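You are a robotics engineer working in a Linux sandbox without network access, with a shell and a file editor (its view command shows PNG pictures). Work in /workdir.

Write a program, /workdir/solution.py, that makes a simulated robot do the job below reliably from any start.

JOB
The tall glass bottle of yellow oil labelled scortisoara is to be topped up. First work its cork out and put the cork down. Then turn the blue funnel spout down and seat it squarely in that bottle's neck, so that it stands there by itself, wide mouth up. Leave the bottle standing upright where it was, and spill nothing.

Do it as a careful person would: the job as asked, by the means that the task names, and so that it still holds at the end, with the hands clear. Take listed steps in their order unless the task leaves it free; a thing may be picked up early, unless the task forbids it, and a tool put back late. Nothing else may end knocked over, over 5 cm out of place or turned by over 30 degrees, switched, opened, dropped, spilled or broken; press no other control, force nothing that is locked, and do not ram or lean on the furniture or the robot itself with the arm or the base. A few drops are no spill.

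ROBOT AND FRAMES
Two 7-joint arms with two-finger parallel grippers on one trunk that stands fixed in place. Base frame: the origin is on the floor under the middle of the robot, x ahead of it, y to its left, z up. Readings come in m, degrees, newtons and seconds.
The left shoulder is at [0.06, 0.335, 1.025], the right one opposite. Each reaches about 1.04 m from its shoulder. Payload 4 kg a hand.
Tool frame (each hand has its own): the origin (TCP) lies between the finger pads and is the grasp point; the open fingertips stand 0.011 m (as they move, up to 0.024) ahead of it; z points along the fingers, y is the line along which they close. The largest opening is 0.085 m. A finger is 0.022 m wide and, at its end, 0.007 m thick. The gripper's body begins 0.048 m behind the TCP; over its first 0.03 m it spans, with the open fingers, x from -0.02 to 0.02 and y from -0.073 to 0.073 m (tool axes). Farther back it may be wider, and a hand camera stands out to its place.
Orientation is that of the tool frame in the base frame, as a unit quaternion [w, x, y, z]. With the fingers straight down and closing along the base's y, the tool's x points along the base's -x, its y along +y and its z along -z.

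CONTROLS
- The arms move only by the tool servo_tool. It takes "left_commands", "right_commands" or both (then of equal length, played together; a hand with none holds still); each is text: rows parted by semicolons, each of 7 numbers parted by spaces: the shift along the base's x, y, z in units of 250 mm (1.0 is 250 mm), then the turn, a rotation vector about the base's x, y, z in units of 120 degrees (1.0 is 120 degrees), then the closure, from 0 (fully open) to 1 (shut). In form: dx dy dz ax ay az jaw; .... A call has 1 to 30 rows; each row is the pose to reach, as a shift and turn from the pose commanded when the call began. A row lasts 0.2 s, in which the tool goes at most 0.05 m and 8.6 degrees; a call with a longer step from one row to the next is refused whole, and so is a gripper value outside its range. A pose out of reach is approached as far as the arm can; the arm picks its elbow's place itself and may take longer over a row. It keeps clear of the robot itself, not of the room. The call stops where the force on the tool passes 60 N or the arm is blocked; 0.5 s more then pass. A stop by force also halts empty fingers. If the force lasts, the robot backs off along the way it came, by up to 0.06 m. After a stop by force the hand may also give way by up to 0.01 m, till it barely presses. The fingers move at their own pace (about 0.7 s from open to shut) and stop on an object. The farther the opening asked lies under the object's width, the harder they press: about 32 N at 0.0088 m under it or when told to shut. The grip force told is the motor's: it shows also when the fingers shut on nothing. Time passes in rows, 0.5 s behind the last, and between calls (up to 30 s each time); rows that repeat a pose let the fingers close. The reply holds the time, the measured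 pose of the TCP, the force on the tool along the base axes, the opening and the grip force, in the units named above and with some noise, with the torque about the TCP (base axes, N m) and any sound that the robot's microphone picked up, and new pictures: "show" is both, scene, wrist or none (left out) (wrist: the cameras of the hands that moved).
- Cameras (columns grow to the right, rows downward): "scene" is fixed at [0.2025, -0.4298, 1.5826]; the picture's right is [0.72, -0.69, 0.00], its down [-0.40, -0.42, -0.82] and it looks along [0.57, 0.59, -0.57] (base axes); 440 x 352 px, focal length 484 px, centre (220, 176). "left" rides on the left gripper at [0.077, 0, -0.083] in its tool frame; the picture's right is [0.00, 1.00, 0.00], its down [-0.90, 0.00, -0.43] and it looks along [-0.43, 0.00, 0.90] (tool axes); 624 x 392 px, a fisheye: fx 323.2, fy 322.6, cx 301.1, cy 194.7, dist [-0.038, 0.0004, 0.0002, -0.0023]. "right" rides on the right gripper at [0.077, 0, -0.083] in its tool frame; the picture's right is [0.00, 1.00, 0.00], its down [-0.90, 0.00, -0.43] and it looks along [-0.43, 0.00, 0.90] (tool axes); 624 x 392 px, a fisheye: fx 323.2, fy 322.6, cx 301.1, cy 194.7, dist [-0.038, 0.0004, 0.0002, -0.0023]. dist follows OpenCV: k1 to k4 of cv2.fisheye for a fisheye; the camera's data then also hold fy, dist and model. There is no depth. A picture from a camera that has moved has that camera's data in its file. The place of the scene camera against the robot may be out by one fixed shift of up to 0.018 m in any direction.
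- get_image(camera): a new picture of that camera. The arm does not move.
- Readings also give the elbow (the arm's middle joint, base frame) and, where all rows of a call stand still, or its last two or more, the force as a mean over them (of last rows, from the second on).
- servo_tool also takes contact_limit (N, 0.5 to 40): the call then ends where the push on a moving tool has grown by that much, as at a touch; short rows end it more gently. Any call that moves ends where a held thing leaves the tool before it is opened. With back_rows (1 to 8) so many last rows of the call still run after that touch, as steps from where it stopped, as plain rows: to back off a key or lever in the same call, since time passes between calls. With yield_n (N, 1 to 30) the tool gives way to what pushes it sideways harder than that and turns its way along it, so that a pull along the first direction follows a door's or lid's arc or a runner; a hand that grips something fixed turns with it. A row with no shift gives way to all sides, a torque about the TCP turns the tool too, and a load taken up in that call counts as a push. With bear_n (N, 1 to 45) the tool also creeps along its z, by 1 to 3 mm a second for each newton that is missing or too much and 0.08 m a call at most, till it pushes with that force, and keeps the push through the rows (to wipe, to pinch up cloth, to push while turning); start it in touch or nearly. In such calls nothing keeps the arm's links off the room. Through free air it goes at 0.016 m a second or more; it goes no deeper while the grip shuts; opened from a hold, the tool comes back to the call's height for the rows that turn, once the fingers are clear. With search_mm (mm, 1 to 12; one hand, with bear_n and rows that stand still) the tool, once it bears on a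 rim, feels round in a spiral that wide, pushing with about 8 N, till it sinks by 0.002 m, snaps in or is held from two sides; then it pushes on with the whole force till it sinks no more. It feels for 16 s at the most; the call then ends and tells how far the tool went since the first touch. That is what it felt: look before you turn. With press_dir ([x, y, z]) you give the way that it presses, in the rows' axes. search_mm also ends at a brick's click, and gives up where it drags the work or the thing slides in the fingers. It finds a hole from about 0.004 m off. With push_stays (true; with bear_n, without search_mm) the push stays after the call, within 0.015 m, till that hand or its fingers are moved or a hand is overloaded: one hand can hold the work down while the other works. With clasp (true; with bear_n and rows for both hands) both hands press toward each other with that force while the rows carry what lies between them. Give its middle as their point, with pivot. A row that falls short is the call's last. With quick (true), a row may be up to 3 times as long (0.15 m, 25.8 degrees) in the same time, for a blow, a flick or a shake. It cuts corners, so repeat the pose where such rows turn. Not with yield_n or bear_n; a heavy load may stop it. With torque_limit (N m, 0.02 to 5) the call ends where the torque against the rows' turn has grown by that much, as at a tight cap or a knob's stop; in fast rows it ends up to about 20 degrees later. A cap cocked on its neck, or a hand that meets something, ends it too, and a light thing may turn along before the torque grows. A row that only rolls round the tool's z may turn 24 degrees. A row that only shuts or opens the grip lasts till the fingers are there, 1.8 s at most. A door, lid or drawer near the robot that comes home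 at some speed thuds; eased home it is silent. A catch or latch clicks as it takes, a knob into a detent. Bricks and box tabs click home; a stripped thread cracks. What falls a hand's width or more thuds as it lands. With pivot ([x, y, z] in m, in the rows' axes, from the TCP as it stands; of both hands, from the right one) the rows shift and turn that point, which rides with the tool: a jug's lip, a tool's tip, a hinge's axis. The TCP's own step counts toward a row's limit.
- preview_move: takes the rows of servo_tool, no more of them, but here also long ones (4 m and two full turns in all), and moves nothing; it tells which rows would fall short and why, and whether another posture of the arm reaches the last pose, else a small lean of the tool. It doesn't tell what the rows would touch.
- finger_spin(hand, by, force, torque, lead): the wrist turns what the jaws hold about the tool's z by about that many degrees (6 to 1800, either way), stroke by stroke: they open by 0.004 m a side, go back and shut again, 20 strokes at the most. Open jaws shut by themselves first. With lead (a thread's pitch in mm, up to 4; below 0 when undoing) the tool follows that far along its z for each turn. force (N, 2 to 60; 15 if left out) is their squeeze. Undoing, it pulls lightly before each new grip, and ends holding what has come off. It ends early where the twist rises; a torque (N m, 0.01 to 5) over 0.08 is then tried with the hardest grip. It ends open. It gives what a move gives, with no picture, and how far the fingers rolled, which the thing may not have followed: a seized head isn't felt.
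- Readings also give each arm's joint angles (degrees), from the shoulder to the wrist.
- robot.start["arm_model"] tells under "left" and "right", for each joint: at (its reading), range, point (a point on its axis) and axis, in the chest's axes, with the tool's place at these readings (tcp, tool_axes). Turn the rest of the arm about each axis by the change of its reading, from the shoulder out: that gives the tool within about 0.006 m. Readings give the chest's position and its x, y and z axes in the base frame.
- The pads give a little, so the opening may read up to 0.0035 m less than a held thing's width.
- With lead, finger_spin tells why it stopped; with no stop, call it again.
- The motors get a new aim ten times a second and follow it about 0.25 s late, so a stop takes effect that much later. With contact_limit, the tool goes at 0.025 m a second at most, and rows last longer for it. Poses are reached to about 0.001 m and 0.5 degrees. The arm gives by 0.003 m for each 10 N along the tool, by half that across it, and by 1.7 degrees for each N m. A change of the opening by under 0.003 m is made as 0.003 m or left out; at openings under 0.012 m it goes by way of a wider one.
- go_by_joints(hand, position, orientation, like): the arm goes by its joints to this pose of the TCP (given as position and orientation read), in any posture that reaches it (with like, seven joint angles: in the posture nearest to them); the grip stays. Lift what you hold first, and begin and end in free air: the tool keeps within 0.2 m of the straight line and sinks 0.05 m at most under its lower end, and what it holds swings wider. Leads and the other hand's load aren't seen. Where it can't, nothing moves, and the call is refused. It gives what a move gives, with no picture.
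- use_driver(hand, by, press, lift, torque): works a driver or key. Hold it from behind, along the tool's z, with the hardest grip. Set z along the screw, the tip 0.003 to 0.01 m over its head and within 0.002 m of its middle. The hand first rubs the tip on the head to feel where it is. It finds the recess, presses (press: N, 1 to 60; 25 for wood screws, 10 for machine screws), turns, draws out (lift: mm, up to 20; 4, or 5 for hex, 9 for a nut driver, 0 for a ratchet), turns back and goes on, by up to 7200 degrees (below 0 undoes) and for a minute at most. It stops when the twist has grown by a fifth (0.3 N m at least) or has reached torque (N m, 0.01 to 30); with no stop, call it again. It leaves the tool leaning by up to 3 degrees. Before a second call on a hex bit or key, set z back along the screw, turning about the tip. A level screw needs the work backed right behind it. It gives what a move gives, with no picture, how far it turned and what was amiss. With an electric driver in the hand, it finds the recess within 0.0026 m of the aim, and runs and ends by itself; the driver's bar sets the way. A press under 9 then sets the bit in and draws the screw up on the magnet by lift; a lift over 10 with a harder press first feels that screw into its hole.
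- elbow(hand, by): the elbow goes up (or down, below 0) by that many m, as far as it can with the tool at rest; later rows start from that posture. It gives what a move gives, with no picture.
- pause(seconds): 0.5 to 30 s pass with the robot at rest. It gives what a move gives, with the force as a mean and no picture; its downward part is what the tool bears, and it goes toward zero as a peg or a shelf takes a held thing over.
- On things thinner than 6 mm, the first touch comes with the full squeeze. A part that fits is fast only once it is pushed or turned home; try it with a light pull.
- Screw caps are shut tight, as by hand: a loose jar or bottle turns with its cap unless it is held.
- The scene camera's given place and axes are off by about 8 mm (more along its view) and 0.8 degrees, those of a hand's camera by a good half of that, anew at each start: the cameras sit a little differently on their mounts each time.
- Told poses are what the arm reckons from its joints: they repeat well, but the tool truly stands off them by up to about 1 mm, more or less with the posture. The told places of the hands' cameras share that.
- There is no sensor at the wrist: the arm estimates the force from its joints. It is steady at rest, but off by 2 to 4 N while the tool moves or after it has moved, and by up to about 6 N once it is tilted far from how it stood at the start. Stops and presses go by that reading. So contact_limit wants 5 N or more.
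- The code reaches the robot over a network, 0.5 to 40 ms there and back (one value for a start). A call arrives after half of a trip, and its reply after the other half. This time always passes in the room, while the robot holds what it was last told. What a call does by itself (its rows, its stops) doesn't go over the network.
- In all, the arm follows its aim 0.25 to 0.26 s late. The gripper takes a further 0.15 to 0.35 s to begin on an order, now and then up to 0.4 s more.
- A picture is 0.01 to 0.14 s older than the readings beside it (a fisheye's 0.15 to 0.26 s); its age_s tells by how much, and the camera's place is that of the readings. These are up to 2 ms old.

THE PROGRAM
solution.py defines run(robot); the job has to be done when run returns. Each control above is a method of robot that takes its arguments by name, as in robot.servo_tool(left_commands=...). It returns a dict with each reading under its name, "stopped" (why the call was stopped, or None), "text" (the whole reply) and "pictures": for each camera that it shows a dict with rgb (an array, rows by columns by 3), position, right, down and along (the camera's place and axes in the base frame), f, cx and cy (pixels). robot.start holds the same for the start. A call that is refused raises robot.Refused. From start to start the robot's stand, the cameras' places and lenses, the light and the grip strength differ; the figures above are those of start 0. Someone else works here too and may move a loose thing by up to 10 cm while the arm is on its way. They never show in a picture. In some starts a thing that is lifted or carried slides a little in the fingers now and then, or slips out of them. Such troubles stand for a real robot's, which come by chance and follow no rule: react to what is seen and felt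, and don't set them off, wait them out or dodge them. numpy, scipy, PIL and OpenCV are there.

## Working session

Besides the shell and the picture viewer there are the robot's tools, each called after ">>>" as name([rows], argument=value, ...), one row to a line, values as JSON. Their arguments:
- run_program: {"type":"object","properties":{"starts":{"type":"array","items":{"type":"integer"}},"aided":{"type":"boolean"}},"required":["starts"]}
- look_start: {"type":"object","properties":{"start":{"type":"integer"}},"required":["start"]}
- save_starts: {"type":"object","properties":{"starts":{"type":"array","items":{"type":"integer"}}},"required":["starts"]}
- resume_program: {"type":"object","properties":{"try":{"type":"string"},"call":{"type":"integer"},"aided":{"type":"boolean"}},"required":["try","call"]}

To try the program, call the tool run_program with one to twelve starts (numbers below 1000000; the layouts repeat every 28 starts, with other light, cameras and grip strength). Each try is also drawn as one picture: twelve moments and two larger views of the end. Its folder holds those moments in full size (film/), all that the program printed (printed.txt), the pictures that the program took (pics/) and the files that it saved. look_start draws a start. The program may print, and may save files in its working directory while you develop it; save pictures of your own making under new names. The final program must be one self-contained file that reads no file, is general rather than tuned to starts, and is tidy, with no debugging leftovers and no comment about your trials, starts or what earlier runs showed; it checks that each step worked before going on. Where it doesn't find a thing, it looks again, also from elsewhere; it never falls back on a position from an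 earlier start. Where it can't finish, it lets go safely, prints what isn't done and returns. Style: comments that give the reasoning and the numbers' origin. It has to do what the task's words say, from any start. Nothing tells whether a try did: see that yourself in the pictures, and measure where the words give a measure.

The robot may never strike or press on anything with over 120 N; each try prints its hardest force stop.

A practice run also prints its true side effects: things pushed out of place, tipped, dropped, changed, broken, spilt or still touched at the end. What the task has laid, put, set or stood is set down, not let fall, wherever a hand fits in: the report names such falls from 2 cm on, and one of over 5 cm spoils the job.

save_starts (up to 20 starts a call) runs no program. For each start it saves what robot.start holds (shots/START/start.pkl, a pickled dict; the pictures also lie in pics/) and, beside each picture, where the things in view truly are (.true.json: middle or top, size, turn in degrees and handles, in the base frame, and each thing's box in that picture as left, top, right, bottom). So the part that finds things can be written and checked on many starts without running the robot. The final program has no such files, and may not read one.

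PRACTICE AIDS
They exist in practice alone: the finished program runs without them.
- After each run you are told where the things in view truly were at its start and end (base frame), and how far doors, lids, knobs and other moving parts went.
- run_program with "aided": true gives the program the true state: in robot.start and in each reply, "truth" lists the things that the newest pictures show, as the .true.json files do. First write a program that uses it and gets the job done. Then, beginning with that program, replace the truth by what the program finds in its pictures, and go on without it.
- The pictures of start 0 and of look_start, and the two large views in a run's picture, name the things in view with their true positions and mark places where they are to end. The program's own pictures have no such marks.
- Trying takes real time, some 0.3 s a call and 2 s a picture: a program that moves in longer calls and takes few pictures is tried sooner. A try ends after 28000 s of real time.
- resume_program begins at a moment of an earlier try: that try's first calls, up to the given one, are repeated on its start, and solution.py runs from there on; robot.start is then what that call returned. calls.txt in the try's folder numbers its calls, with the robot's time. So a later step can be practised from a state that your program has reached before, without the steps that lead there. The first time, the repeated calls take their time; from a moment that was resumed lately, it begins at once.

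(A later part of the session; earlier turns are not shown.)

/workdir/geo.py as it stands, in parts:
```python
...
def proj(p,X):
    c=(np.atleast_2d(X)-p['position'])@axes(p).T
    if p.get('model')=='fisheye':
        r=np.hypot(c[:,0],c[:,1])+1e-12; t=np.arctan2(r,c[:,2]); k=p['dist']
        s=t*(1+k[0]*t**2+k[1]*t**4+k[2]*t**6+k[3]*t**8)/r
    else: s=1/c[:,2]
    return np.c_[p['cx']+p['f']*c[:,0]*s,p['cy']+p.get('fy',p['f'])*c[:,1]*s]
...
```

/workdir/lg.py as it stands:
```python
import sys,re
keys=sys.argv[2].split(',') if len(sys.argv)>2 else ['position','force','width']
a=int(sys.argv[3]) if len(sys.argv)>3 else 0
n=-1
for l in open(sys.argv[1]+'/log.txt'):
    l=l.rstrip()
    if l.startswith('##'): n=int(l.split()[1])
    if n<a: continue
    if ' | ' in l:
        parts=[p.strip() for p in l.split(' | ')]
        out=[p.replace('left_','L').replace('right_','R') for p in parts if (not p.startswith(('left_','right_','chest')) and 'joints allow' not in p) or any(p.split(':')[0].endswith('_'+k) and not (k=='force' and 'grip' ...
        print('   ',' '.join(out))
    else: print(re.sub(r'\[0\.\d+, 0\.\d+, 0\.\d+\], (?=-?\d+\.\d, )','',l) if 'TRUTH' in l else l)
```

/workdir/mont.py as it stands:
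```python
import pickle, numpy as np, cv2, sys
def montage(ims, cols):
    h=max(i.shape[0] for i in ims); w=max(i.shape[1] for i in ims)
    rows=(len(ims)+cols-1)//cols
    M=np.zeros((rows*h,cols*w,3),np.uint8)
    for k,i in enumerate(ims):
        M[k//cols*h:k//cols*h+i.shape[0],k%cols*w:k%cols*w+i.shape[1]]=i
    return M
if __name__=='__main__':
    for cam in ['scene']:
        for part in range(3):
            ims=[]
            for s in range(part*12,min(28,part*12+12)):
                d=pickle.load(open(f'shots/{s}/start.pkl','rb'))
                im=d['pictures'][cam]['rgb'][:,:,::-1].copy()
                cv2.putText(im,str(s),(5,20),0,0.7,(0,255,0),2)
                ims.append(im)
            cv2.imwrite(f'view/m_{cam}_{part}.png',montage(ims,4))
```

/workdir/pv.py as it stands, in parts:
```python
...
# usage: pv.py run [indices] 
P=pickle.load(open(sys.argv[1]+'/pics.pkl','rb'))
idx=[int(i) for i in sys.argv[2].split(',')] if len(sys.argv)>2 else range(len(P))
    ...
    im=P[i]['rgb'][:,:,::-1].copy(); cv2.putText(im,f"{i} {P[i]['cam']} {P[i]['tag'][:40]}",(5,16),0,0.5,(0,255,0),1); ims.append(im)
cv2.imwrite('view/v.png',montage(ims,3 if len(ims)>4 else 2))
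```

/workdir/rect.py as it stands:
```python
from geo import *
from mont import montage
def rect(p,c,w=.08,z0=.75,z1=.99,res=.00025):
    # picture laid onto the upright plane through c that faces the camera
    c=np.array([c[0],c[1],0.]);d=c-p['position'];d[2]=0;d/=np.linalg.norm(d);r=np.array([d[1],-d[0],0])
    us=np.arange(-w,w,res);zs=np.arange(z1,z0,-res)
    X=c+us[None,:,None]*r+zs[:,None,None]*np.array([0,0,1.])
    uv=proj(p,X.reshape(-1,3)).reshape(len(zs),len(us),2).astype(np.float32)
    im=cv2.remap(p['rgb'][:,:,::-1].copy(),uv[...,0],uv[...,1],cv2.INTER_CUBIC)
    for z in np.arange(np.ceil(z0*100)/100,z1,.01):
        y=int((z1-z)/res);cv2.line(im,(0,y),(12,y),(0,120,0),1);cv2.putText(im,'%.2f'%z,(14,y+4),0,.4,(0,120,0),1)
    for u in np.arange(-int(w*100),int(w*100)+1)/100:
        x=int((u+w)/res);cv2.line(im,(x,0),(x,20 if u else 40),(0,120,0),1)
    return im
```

```bash
cd /workdir; cat > hist.py <<'E'
import sys,re,ast,numpy as np
for run in sys.argv[1:]:
    L=open(run+'/log.txt').read().split('## ')[1:]
    print(run)
    out=[]
    for e in L:
        n=int(e.split()[0]); m=re.search(r'TRUTH (.*)',e)
        if not m or 'left_position' not in e: continue
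        T={t[0]:t for t in ast.literal_eval(m.group(1))}
        g=lambda k: ast.literal_eval(re.search(k+r': ([^|\n]*)',e).group(1).strip())
        h=re.search(r'heard: (\w+)',e)
        s=''
        if g('right_width')<.025 and 'cork' in T: s+=' c%s/%s'%(((np.array(T['cork'][1])-g('right_position'))*1000).round().astype(int).tolist(),T['cork'][4])
        if g('left_width')<.07 and T['funnel'][4]>90: s+=' f%d/%s w%.1f'%(round((T['funnel'][1][2]-g('left_position')[2])*1000),T['funnel'][4],g('left_width')*1000)
        if h: s+=' '+h.group(1)
        if s: out.append(f'{n}:{s}'.replace(', ',','))
    print('   ','; '.join(out))
E
python3 hist.py runs/011_start{0,2,3,10,11}; python3 lg.py runs/011_start0 position,force,width 38 | sed -e 's/Rposition.*Rwidth: 0.085//' -e "s/, ('cork.*//" | cut -c1-160 | head -12
```

```text
runs/011_start0
    12: c[5,1,-18]/0; 13: c[5,1,-18]/1 pop; 14: c[4,1,-18]/0; 15: c[4,1,-18]/0; 16: c[4,1,-18]/0; 17: c[4,1,-18]/0; 31: f23/180 w18.5; 32: f23/180 w18.5; 33: f23/180 w18.5; 34: f23/180 w18.5; 35: f23/180 w18.5; 37: f23/180 w18.5; 38: f18/179 w21.3; 39: f14/179 w27.2; 40: f10/179 w33.9; 41: f10/179 w43.1; 42: f10/179 w59.9; 43: f10/179 w59.9
runs/011_start2
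    12: c[3,2,-19]/0; 13: c[3,1,-19]/0 pop; 14: c[4,1,-18]/0; 15: c[3,1,-19]/0; 16: c[4,1,-18]/0; 17: c[3,1,-18]/0; 31: f24/180 w18.0; 32: f24/180 w18.0; 33: f24/180 w18.0; 34: f24/180 w18.0; 35: f24/180 w18.0; 37: f25/180 w18.0; 38: f19/179 w20.8; 39: f14/179 w28.0; 40: f9/178 w34.0; 41: f3/179 w43.2; 42: f2/179 w60.0; 43: f1/179 w60.0
runs/011_start3
    12: c[4,2,-18]/0; 13: c[4,2,-18]/0 pop; 14: c[3,2,-19]/0; 15: c[3,2,-19]/0; 16: c[3,1,-19]/0; 17: c[4,1,-18]/0; 31: f26/180 w17.7; 32: f27/180 w17.7; 33: f27/180 w17.7; 34: f26/180 w17.7; 35: f26/180 w17.7; 37: f26/180 w17.7; 38: f19/179 w20.9; 39: f14/179 w28.1; 40: f10/178 w33.9; 41: f5/178 w43.2; 42: f1/178 w60.0; 43: f1/178 w60.0
runs/011_start10
    12: c[4,1,-18]/0; 13: c[4,1,-19]/0 pop; 14: c[4,2,-19]/1; 15: c[4,1,-18]/1; 16: c[3,1,-18]/1; 17: c[3,1,-18]/1; 31: f27/180 w18.0; 32: f26/180 w18.0; 33: f27/180 w18.0; 34: f27/180 w18.0; 35: f26/180 w18.0; 37: f26/180 w18.0; 38: f20/177 w20.9; 39: f15/178 w28.1; 40: f11/178 w34.5; 41: f5/178 w42.3; 42: f4/178 w59.7; 43: f3/178 w59.7
runs/011_start11
    12: c[3,1,-17]/0; 13: c[3,1,-18]/0 pop; 14: c[3,1,-18]/0; 15: c[3,1,-18]/0; 16: c[3,1,-18]/0; 17: c[3,1,-17]/0; 35: f24/180 w18.4; 36: f24/180 w18.4; 37: f23/180 w18.4; 38: f24/180 w18.4; 39: f23/180 w18.4; 41: f23/180 w18.4; 42: f21/178 w18.9; 43: f15/178 w27.2; 44: f10/178 w34.4; 45: f4/179 w42.4; 46: f3/178 w59.2; 47: f2/178 w59.2
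## 38 move left  [ 0.8841 -0.0875  0.974 ]
    t: 76.0 Lposition: [0.8843, -0.0873, 0.9744] Lforce: [0.6, -0.6, -0.4] Lwidth: 0.0213 Rposition: [0.7977, -0.1887, 0.9997] Rforce: [-4.0, -3.2, -3.7] Rwidth
    TRUTH [('oil bottle', [0.889, -0.089, 0.855], -52.0, 0), ('funnel', [0.897, -0.082, 0.992], 41.0, 179)
## 39 move left  [ 0.8841 -0.0875  0.974 ]
    t: 77.3 Lposition: [0.8843, -0.0873, 0.9743] Lforce: [0.6, -0.6, -0.4] Lwidth: 0.0272 Rposition: [0.7977, -0.1888, 0.9997] Rforce: [-4.0, -3.2, -3.7] Rwidth
    TRUTH [('oil bottle', [0.889, -0.089, 0.855], -52.0, 0), ('funnel', [0.897, -0.082, 0.988], 41.0, 179)
## 40 move left  [ 0.8841 -0.0875  0.974 ]
    t: 78.6 Lposition: [0.8843, -0.0873, 0.9744] Lforce: [0.6, -0.6, -0.2] Lwidth: 0.0339 Rposition: [0.7977, -0.1888, 0.9997] Rforce: [-4.0, -3.1, -3.7] Rwidth
    TRUTH [('oil bottle', [0.889, -0.089, 0.855], -52.0, 0), ('funnel', [0.897, -0.082, 0.984], 41.0, 179)
## 41 move left  [ 0.8841 -0.0875  0.974 ]
    t: 80.0 Lposition: [0.8843, -0.0872, 0.9743] Lforce: [0.6, -0.6, -0.1] Lwidth: 0.0431 Rposition: [0.7977, -0.1888, 0.9997] Rforce: [-4.0, -3.1, -3.6] Rwidth
    TRUTH [('oil bottle', [0.889, -0.089, 0.855], -52.0, 0), ('funnel', [0.897, -0.082, 0.984], 41.0, 179)
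```

```bash
cd /workdir; cat > pv2.py <<'E'
import sys,pickle,cv2,numpy as np,glob
from mont import montage
# pv2.py runglob idx scale cols
ims=[]
for r in sorted(glob.glob(sys.argv[1]),key=lambda s:int(s.split('start')[1])):
    P=pickle.load(open(r+'/pics.pkl','rb'))
    for i in sys.argv[2].split(','):
        im=P[int(i)]['rgb'][:,:,::-1].copy(); cv2.putText(im,r.split('_')[1],(5,20),0,0.7,(0,255,0),2)
        ims.append(cv2.resize(im,None,fx=float(sys.argv[3]),fy=float(sys.argv[3]),interpolation=cv2.INTER_AREA))
cv2.imwrite('view/v.png',montage(ims,int(sys.argv[4])))
E
python3 pv2.py 'runs/011_start*' 4 0.75 4; python3 -c "
import pickle
for s in (0,2,3,4):
  P=pickle.load(open(f'runs/011_start{s}/pics.pkl','rb'))
  for p in P[3:5]: print({k:p[k] for k in ('f','fy','cx','cy','dist')})
"
```

```text
{'f': 323.2, 'fy': 322.6, 'cx': 301.1, 'cy': 194.7, 'dist': array([-0.038 ,  0.0004,  0.0002, -0.0023])}
{'f': 323.2, 'fy': 322.6, 'cx': 301.1, 'cy': 194.7, 'dist': array([-0.038 ,  0.0004,  0.0002, -0.0023])}
{'f': 323.2, 'fy': 322.6, 'cx': 301.1, 'cy': 194.7, 'dist': array([-0.038 ,  0.0004,  0.0002, -0.0023])}
{'f': 323.2, 'fy': 322.6, 'cx': 301.1, 'cy': 194.7, 'dist': array([-0.038 ,  0.0004,  0.0002, -0.0023])}
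{'f': 323.2, 'fy': 322.6, 'cx': 301.1, 'cy': 194.7, 'dist': array([-0.038 ,  0.0004,  0.0002, -0.0023])}
{'f': 323.2, 'fy': 322.6, 'cx': 301.1, 'cy': 194.7, 'dist': array([-0.038 ,  0.0004,  0.0002, -0.0023])}
{'f': 323.2, 'fy': 322.6, 'cx': 301.1, 'cy': 194.7, 'dist': array([-0.038 ,  0.0004,  0.0002, -0.0023])}
{'f': 323.2, 'fy': 322.6, 'cx': 301.1, 'cy': 194.7, 'dist': array([-0.038 ,  0.0004,  0.0002, -0.0023])}
```

View /workdir/view/v.png

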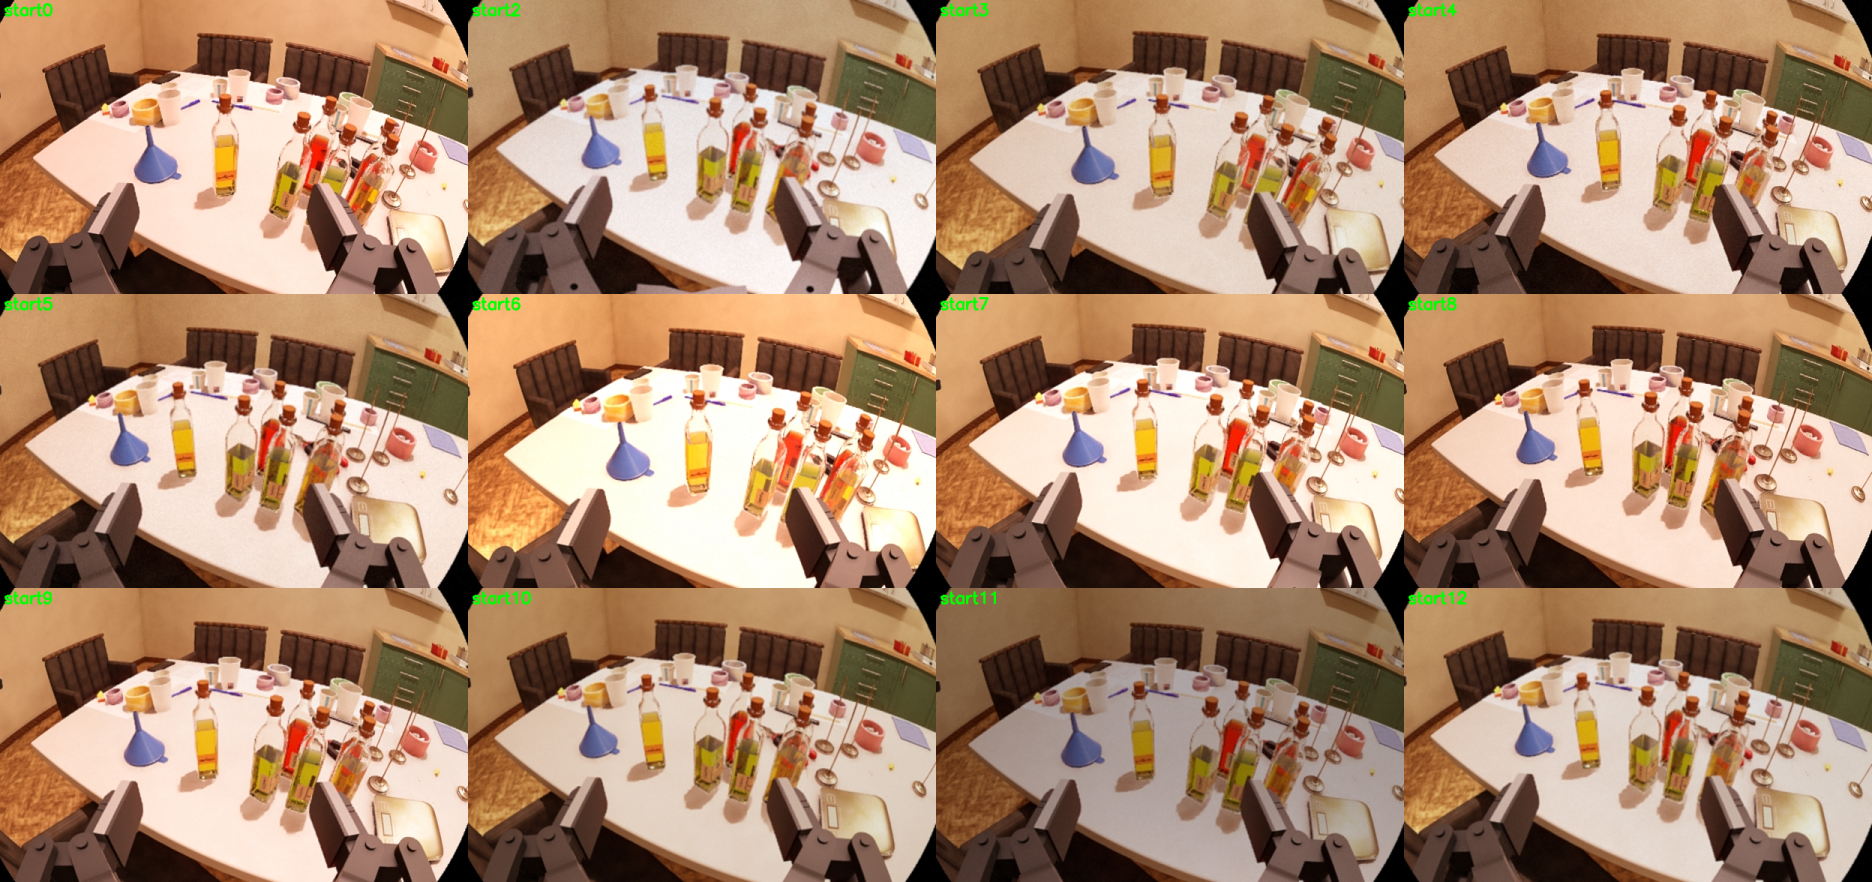

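```bash
cd /workdir; cat > cs.py <<'E'
from rect import *
import glob
np.set_printoptions(precision=2,suppress=True,linewidth=200)
def th(p,name,near=None):
    c=[t for t in p['truth'] if t['name']==name]
    if not c: return None
    return max(c,key=lambda t:t['centre'][1])
def col(p,X):
    u,v=proj(p,np.array(X))[0].round().astype(int); c=np.median(p['rgb'][v-1:v+2,u-1:u+2].reshape(-1,3),0); 
    h=cv2.cvtColor(np.float32(c/255)[None,None],cv2.COLOR_RGB2HSV)[0,0]
    return '%3d/%2d/%2d'%(h[0],h[1]*99,h[2]*99)
if __name__=='__main__':
  ims=[]
  print('cork_side cork_top(near) oil label funnel table | green other_yellow, L: oil funnel cork')
  for r in sorted(glob.glob('runs/011*')):
    P=pickle.load(open(r+'/pics.pkl','rb')); p=P[4]; l=P[3]; B=np.array(th(p,'oil bottle')['centre'])*[1,1,0]; n=np.array([-.788,-.616,0]); Z=np.array([0,0,1.])
    print(r[9:].ljust(8),col(p,B+n*.01+Z*.969),col(P[6],B+Z*.977),col(p,B+n*.023+Z*.85),col(p,B+n*.023+Z*.806),col(p,B+[-.009,.188,.78]),col(p,B+[0,.08,.75]),'|',col(p,B+[-.02,-.15,.84]),col(p,B+[-.02,-.30,.84]),col(l,B+Z*.84),col(l,B+[-.009,.188,.78]),col(l,B+Z*.972),'near',col(P[9],B+[-.009,.188,.85]),col(P[10],B+Z*.98),col(P[11],B+Z*.98))
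    if len(ims)<3: ims.append(rect(P[8],B+n*.023,.04,.74,.9,.00025))
  ims.append(cv2.resize(P[9]['rgb'][235:345,130:215,::-1],None,fx=5.8,fy=5.8,interpolation=cv2.INTER_CUBIC))
  cv2.imwrite('view/v.png',np.hstack([i[:638] for i in ims]))
E
python3 cs.py
```

```text
cork_side cork_top(near) oil label funnel table | green other_yellow, L: oil funnel cork
start0    16/88/62  20/77/90  42/92/98  35/88/98 243/27/69  23/15/99 |  38/56/82  21/80/57  49/85/99 250/35/56  22/70/91 near 277/31/32 237/39/22 281/29/29
start10   16/90/54  22/78/77  45/94/83  38/90/83 237/28/62  27/15/88 |  46/69/67  27/52/69  56/82/99 243/33/67  18/89/71 near 286/32/37 237/37/21 261/32/26
start11   16/94/36  22/76/62  46/91/63  21/92/50 232/39/45  17/11/67 |  51/91/50  25/92/41  51/78/99 244/33/58  16/89/61 near 293/31/33  32/55/78  33/52/83
start12   17/88/52  21/78/73  45/92/83  44/91/82 230/39/62  23/11/88 |  49/72/64  26/63/62  46/90/98 240/35/57  15/94/52 near 294/29/30 240/35/17   2/17/57
start2    16/83/53  23/75/82  47/90/86  47/89/88 230/40/71  11/ 4/92 |  52/76/72  10/41/36  49/72/99 237/35/65  16/77/61 near 302/21/44 245/36/24 263/33/26
start3    17/92/52  22/75/85  44/80/85  28/85/80 234/31/62  26/13/89 |  27/63/43  22/71/50  47/90/98 273/34/33  21/74/81 near 297/29/32 237/39/23 266/31/19
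start4    17/94/52  22/75/85  45/95/87  27/85/84 234/32/66  25/12/92 |  49/78/72  13/35/53  45/87/88 245/36/48  14/92/47 near 283/34/28 240/38/17 275/29/19
start5    14/90/56  20/78/79  45/94/91  26/86/86 237/29/71  21/13/97 |  49/75/72  19/19/85  45/90/83 241/35/45  18/95/50 near 313/32/27 247/34/19 268/34/27
start6    15/91/64  22/77/92  49/80/99  22/86/90 238/31/72  54/ 4/98 |  47/81/95  24/77/96  45/88/97 251/31/46  14/93/52 near 297/28/29 231/39/20 279/32/21
start7    14/67/64  19/81/78  45/92/97  44/93/96 234/37/66  31/ 9/99 |  47/90/64  17/19/92  45/84/84 253/35/43  15/97/45 near 294/29/29 237/36/24 279/32/20
start8    14/90/52  21/76/85  43/94/93  36/90/91 235/34/63  23/17/97 |  49/87/72  15/61/26  46/92/85 257/17/64  25/71/81 near   8/18/72  33/53/69 295/31/18
start9    15/92/58  21/77/79  44/89/93  27/86/88 242/30/66  21/14/97 |  49/86/74  22/84/57  45/74/97 284/30/34  17/93/60 near 341/41/41 250/28/23 292/31/19
```

View /workdir/view/v.png

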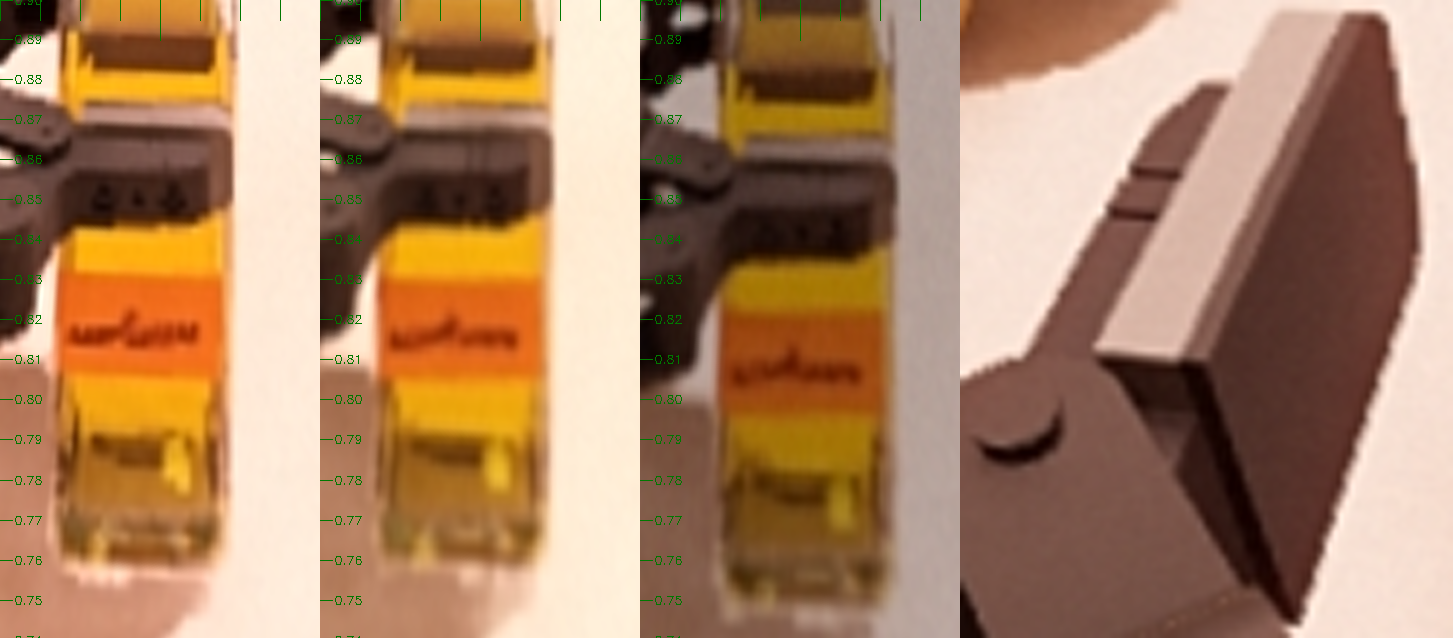

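```bash
cd /workdir; python3 -c "
from cs import *
ims=[[],[]]
for r in sorted(glob.glob('runs/011*')):
    P=pickle.load(open(r+'/pics.pkl','rb')); B=np.array(th(P[11],'oil bottle')['centre'])
    for k in (0,1): ims[k].append(rect(P[10+k],B,.03,.925,.99,.0002))
cv2.imwrite('view/v.png',montage(ims[0]+ims[1],6))
"
```

```text
(no output)
```

View /workdir/view/v.png

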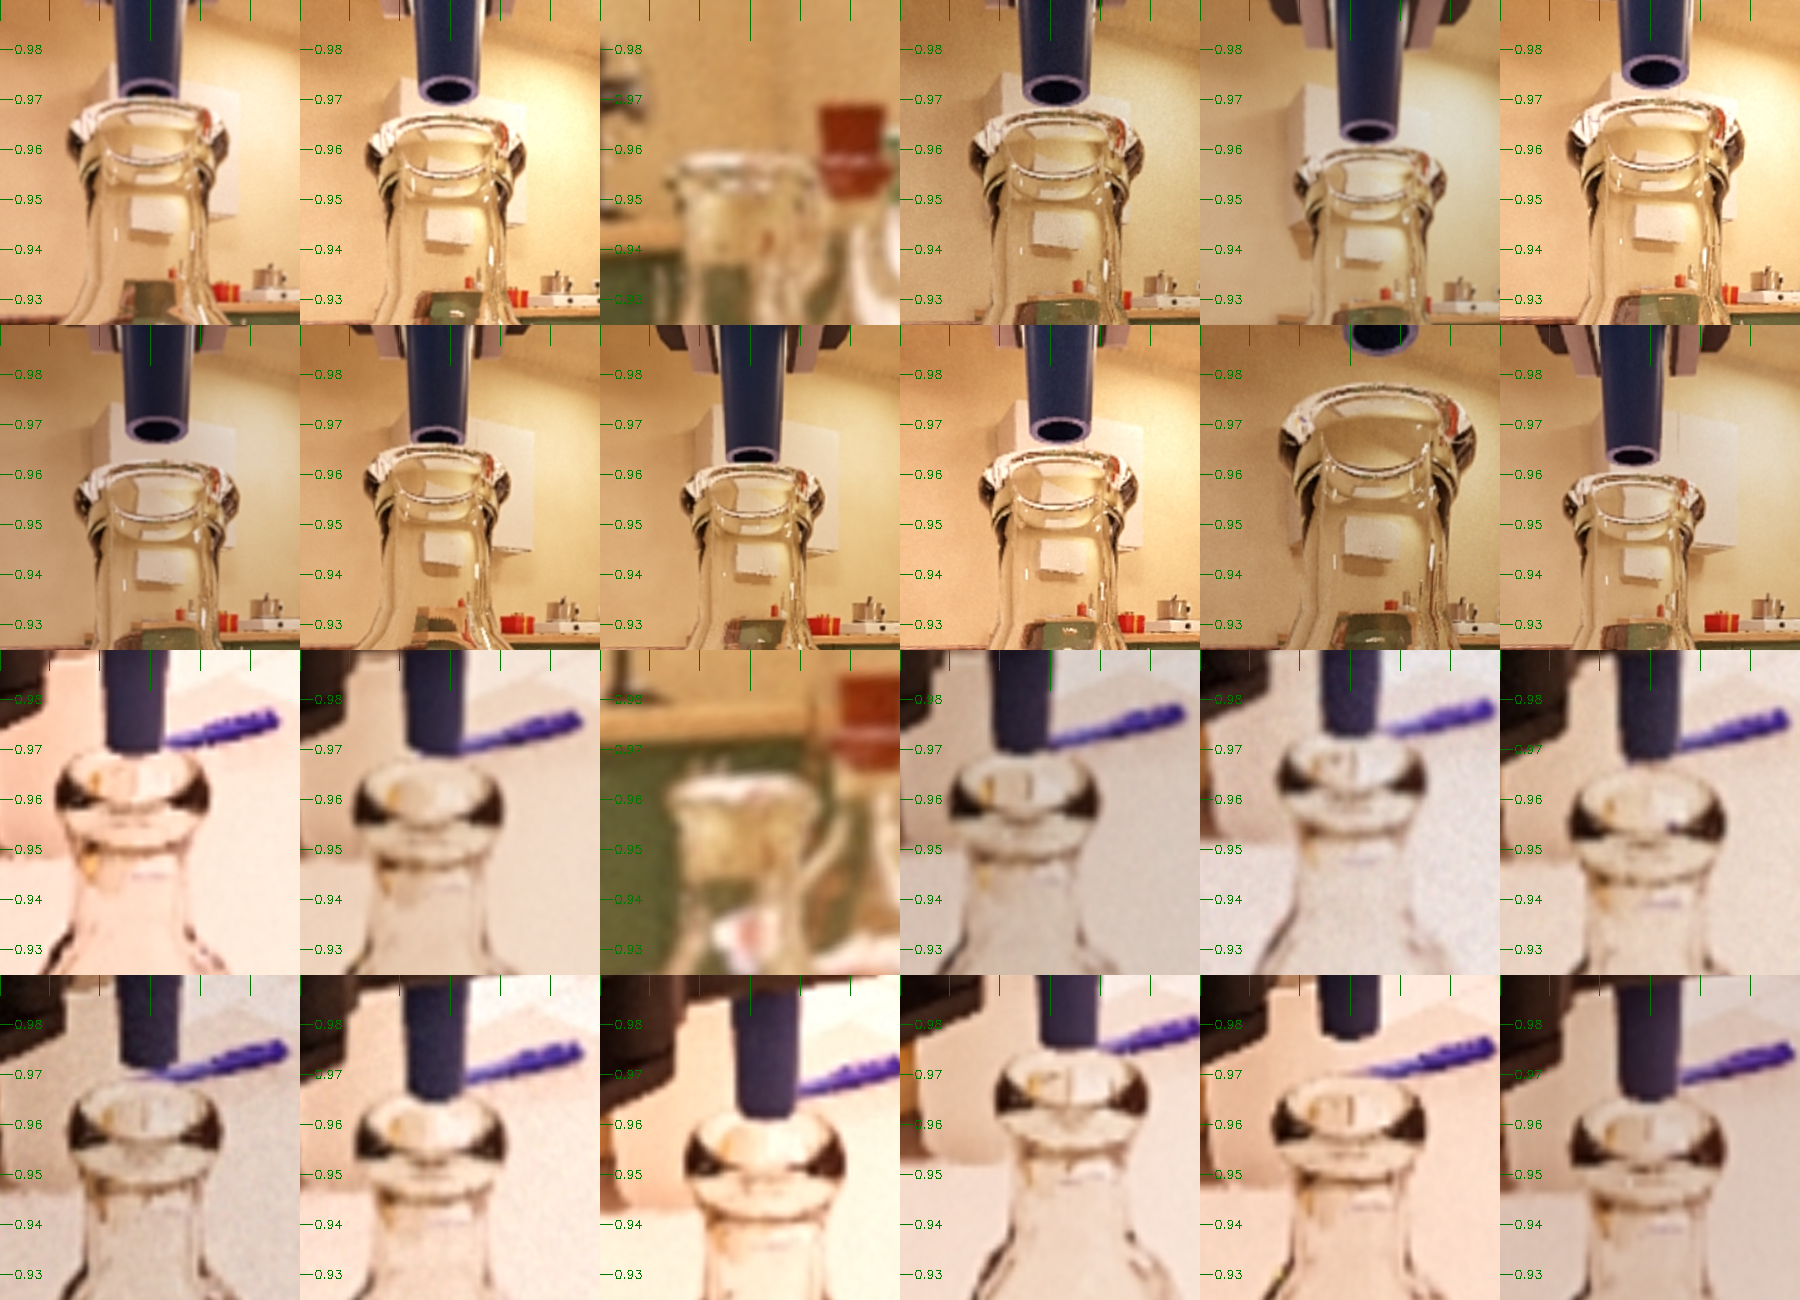

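```bash
cd /workdir; python3 lg.py runs/011_start11 position 22 | sed -e 's/Rposition.*//' -e "s/, ('cork.*//" | cut -c1-160 | head -24; cat > moved.py <<'E'
import sys,re,ast,numpy as np
for run in sys.argv[1:]:
    prev={}
    for e in open(run+'/log.txt').read().split('## ')[1:]:
        m=re.search(r'TRUTH (.*)',e)
        if not m: continue
        for t in ast.literal_eval(m.group(1)):
            if t[0] in prev and t[0]!='cork' and abs(t[1][2]-prev[t[0]][1][2])<.002 and t[4]==0 and np.linalg.norm(np.subtract(t[1],prev[t[0]][1]))>.008: print(run,e.split('\n')[0],prev[t[0]][1],prev[t[0]][3],'->',t[0],t[1],t[3])
            prev[t[0]]=t
E
python3 moved.py runs/011_*
```

```text
## 22 move left  [0.8284 0.0408 0.86  ]
    t: 47.3 Lposition: [0.8281, 0.0407, 0.8601] 
    TRUTH [('oil bottle', [0.889, -0.038, 0.855], -52.0, 0), ('funnel', [0.88, 0.14, 0.812], -90.0, 0)
## 23 move left  [0.8284 0.0408 0.96  ]
    t: 48.4 Lposition: [0.8279, 0.0409, 0.9596] 
    TRUTH [('oil bottle', [0.889, -0.038, 0.855], -52.0, 0), ('funnel', [0.88, 0.14, 0.812], -90.0, 0)
## 24 move left  [0.7894 0.1923 0.96  ]
    t: 49.9 Lposition: [0.7893, 0.1924, 0.9595] 
    TRUTH [('oil bottle', [0.889, -0.038, 0.855], -52.0, 0), ('funnel', [0.88, 0.14, 0.812], -90.0, 0)
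## 25 move left  [0.7984 0.188  0.87  ]
    t: 51.0 Lposition: [0.7991, 0.1879, 0.8705] 
    TRUTH [('oil bottle', [0.889, -0.038, 0.855], -52.0, 0), ('funnel', [0.849, 0.167, 0.813], -90.0, 0)
## 26 move left  [0.7584 0.2193 0.96  ]
    t: 52.2 Lposition: [0.758, 0.2202, 0.9598] 
    TRUTH [('oil bottle', [0.889, -0.038, 0.855], -52.0, 0), ('funnel', [0.819, 0.194, 0.812], -90.0, 0)
## 27 move left  [0.7674 0.215  0.87  ]
    t: 53.4 Lposition: [0.7683, 0.215, 0.8693] 
    TRUTH [('oil bottle', [0.889, -0.038, 0.855], -52.0, 0), ('funnel', [0.819, 0.194, 0.812], -90.0, 0)
## 28 move left  [0.7284 0.2463 0.96  ]
    t: 54.5 Lposition: [0.7277, 0.2462, 0.9602] 
    TRUTH [('oil bottle', [0.889, -0.038, 0.855], -52.0, 0), ('funnel', [0.819, 0.194, 0.812], -90.0, 0)
## 29 move left  [0.7374 0.242  0.87  ]
    t: 55.6 Lposition: [0.7363, 0.2438, 0.9064] 
    TRUTH [('oil bottle', [0.889, -0.038, 0.855], -52.0, 0), ('funnel', [0.819, 0.194, 0.812], -90.0, 0)
runs/011_start11 25 move left  [0.7984 0.188  0.87  ]  [0.88, 0.14, 0.812] -90.0 -> funnel [0.849, 0.167, 0.813] -90.0
runs/011_start11 26 move left  [0.7584 0.2193 0.96  ]  [0.849, 0.167, 0.813] -90.0 -> funnel [0.819, 0.194, 0.812] -90.0
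```

```bash
cd /workdir; python3 lg.py runs/011_start11 "position,joint angles,elbow,force,orientation" 29 | grep -v TRUTH | sed -e 's/Rposition.*Relbow: [^]]*]//' | cut -c1-600 | head -8
```

```text
## 29 move left  [0.7374 0.242  0.87  ]
    t: 55.6 Lposition: [0.7363, 0.2438, 0.9064] Lorientation: [0.151, 0.688, -0.154, 0.693] Lforce: [-2.5, -0.3, -2.3] Ljoint angles: [-6.5, 62.8, 0.1, 112.8, 31.6, -86.7, -2.1] Lelbow: [0.431, 0.378, 1.2171]  the left wrist leant on something, up to 29 N stops so far: 1 stopped in row 3 (left hand): the arm was blocked; the commanded pose is now the measured one
## 30 move left  [0.7646 0.2294 0.837 ]
    t: 56.6 Lposition: [0.753, 0.2405, 0.874] Lorientation: [0.149, 0.685, -0.153, 0.696] Lforce: [-1.9, -0.3, -1.5] Ljoint angles: [-6.0, 67.9, -0.4, 107.7, 30.5, -86.9, -1.4] Lelbow: [0.4469, 0.3759, 1.1831]  the left wrist leant on something, up to 40 N stops so far: 2 stopped in row 2 (left hand): the arm was blocked; the commanded pose is now the measured one
## 31 move left  [0.8145 0.2061 0.837 ]
    t: 58.4 Lposition: [0.8135, 0.2042, 0.8355] Lorientation: [0.156, 0.69, -0.156, 0.689] Lforce: [-1.9, 3.2, -0.5] Ljoint angles: [-2.4, 73.8, -2.2, 93.3, 28.0, -77.4, -4.2] Lelbow: [0.4631, 0.353, 1.1429]  the left wrist leant on something, up to 13 N stops so far: 2
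## 32 move left  [0.8145 0.2061 0.837 ]
    t: 60.3 Lposition: [0.8134, 0.2044, 0.8361] Lorientation: [0.155, 0.69, -0.155, 0.689] Lforce: [-1.3, 3.6, -1.3] Ljoint angles: [-2.4, 73.7, -2.2, 93.4, 28.0, -77.3, -4.2] Lelbow: [0.4631, 0.353, 1.1429]  stops so far: 2
```

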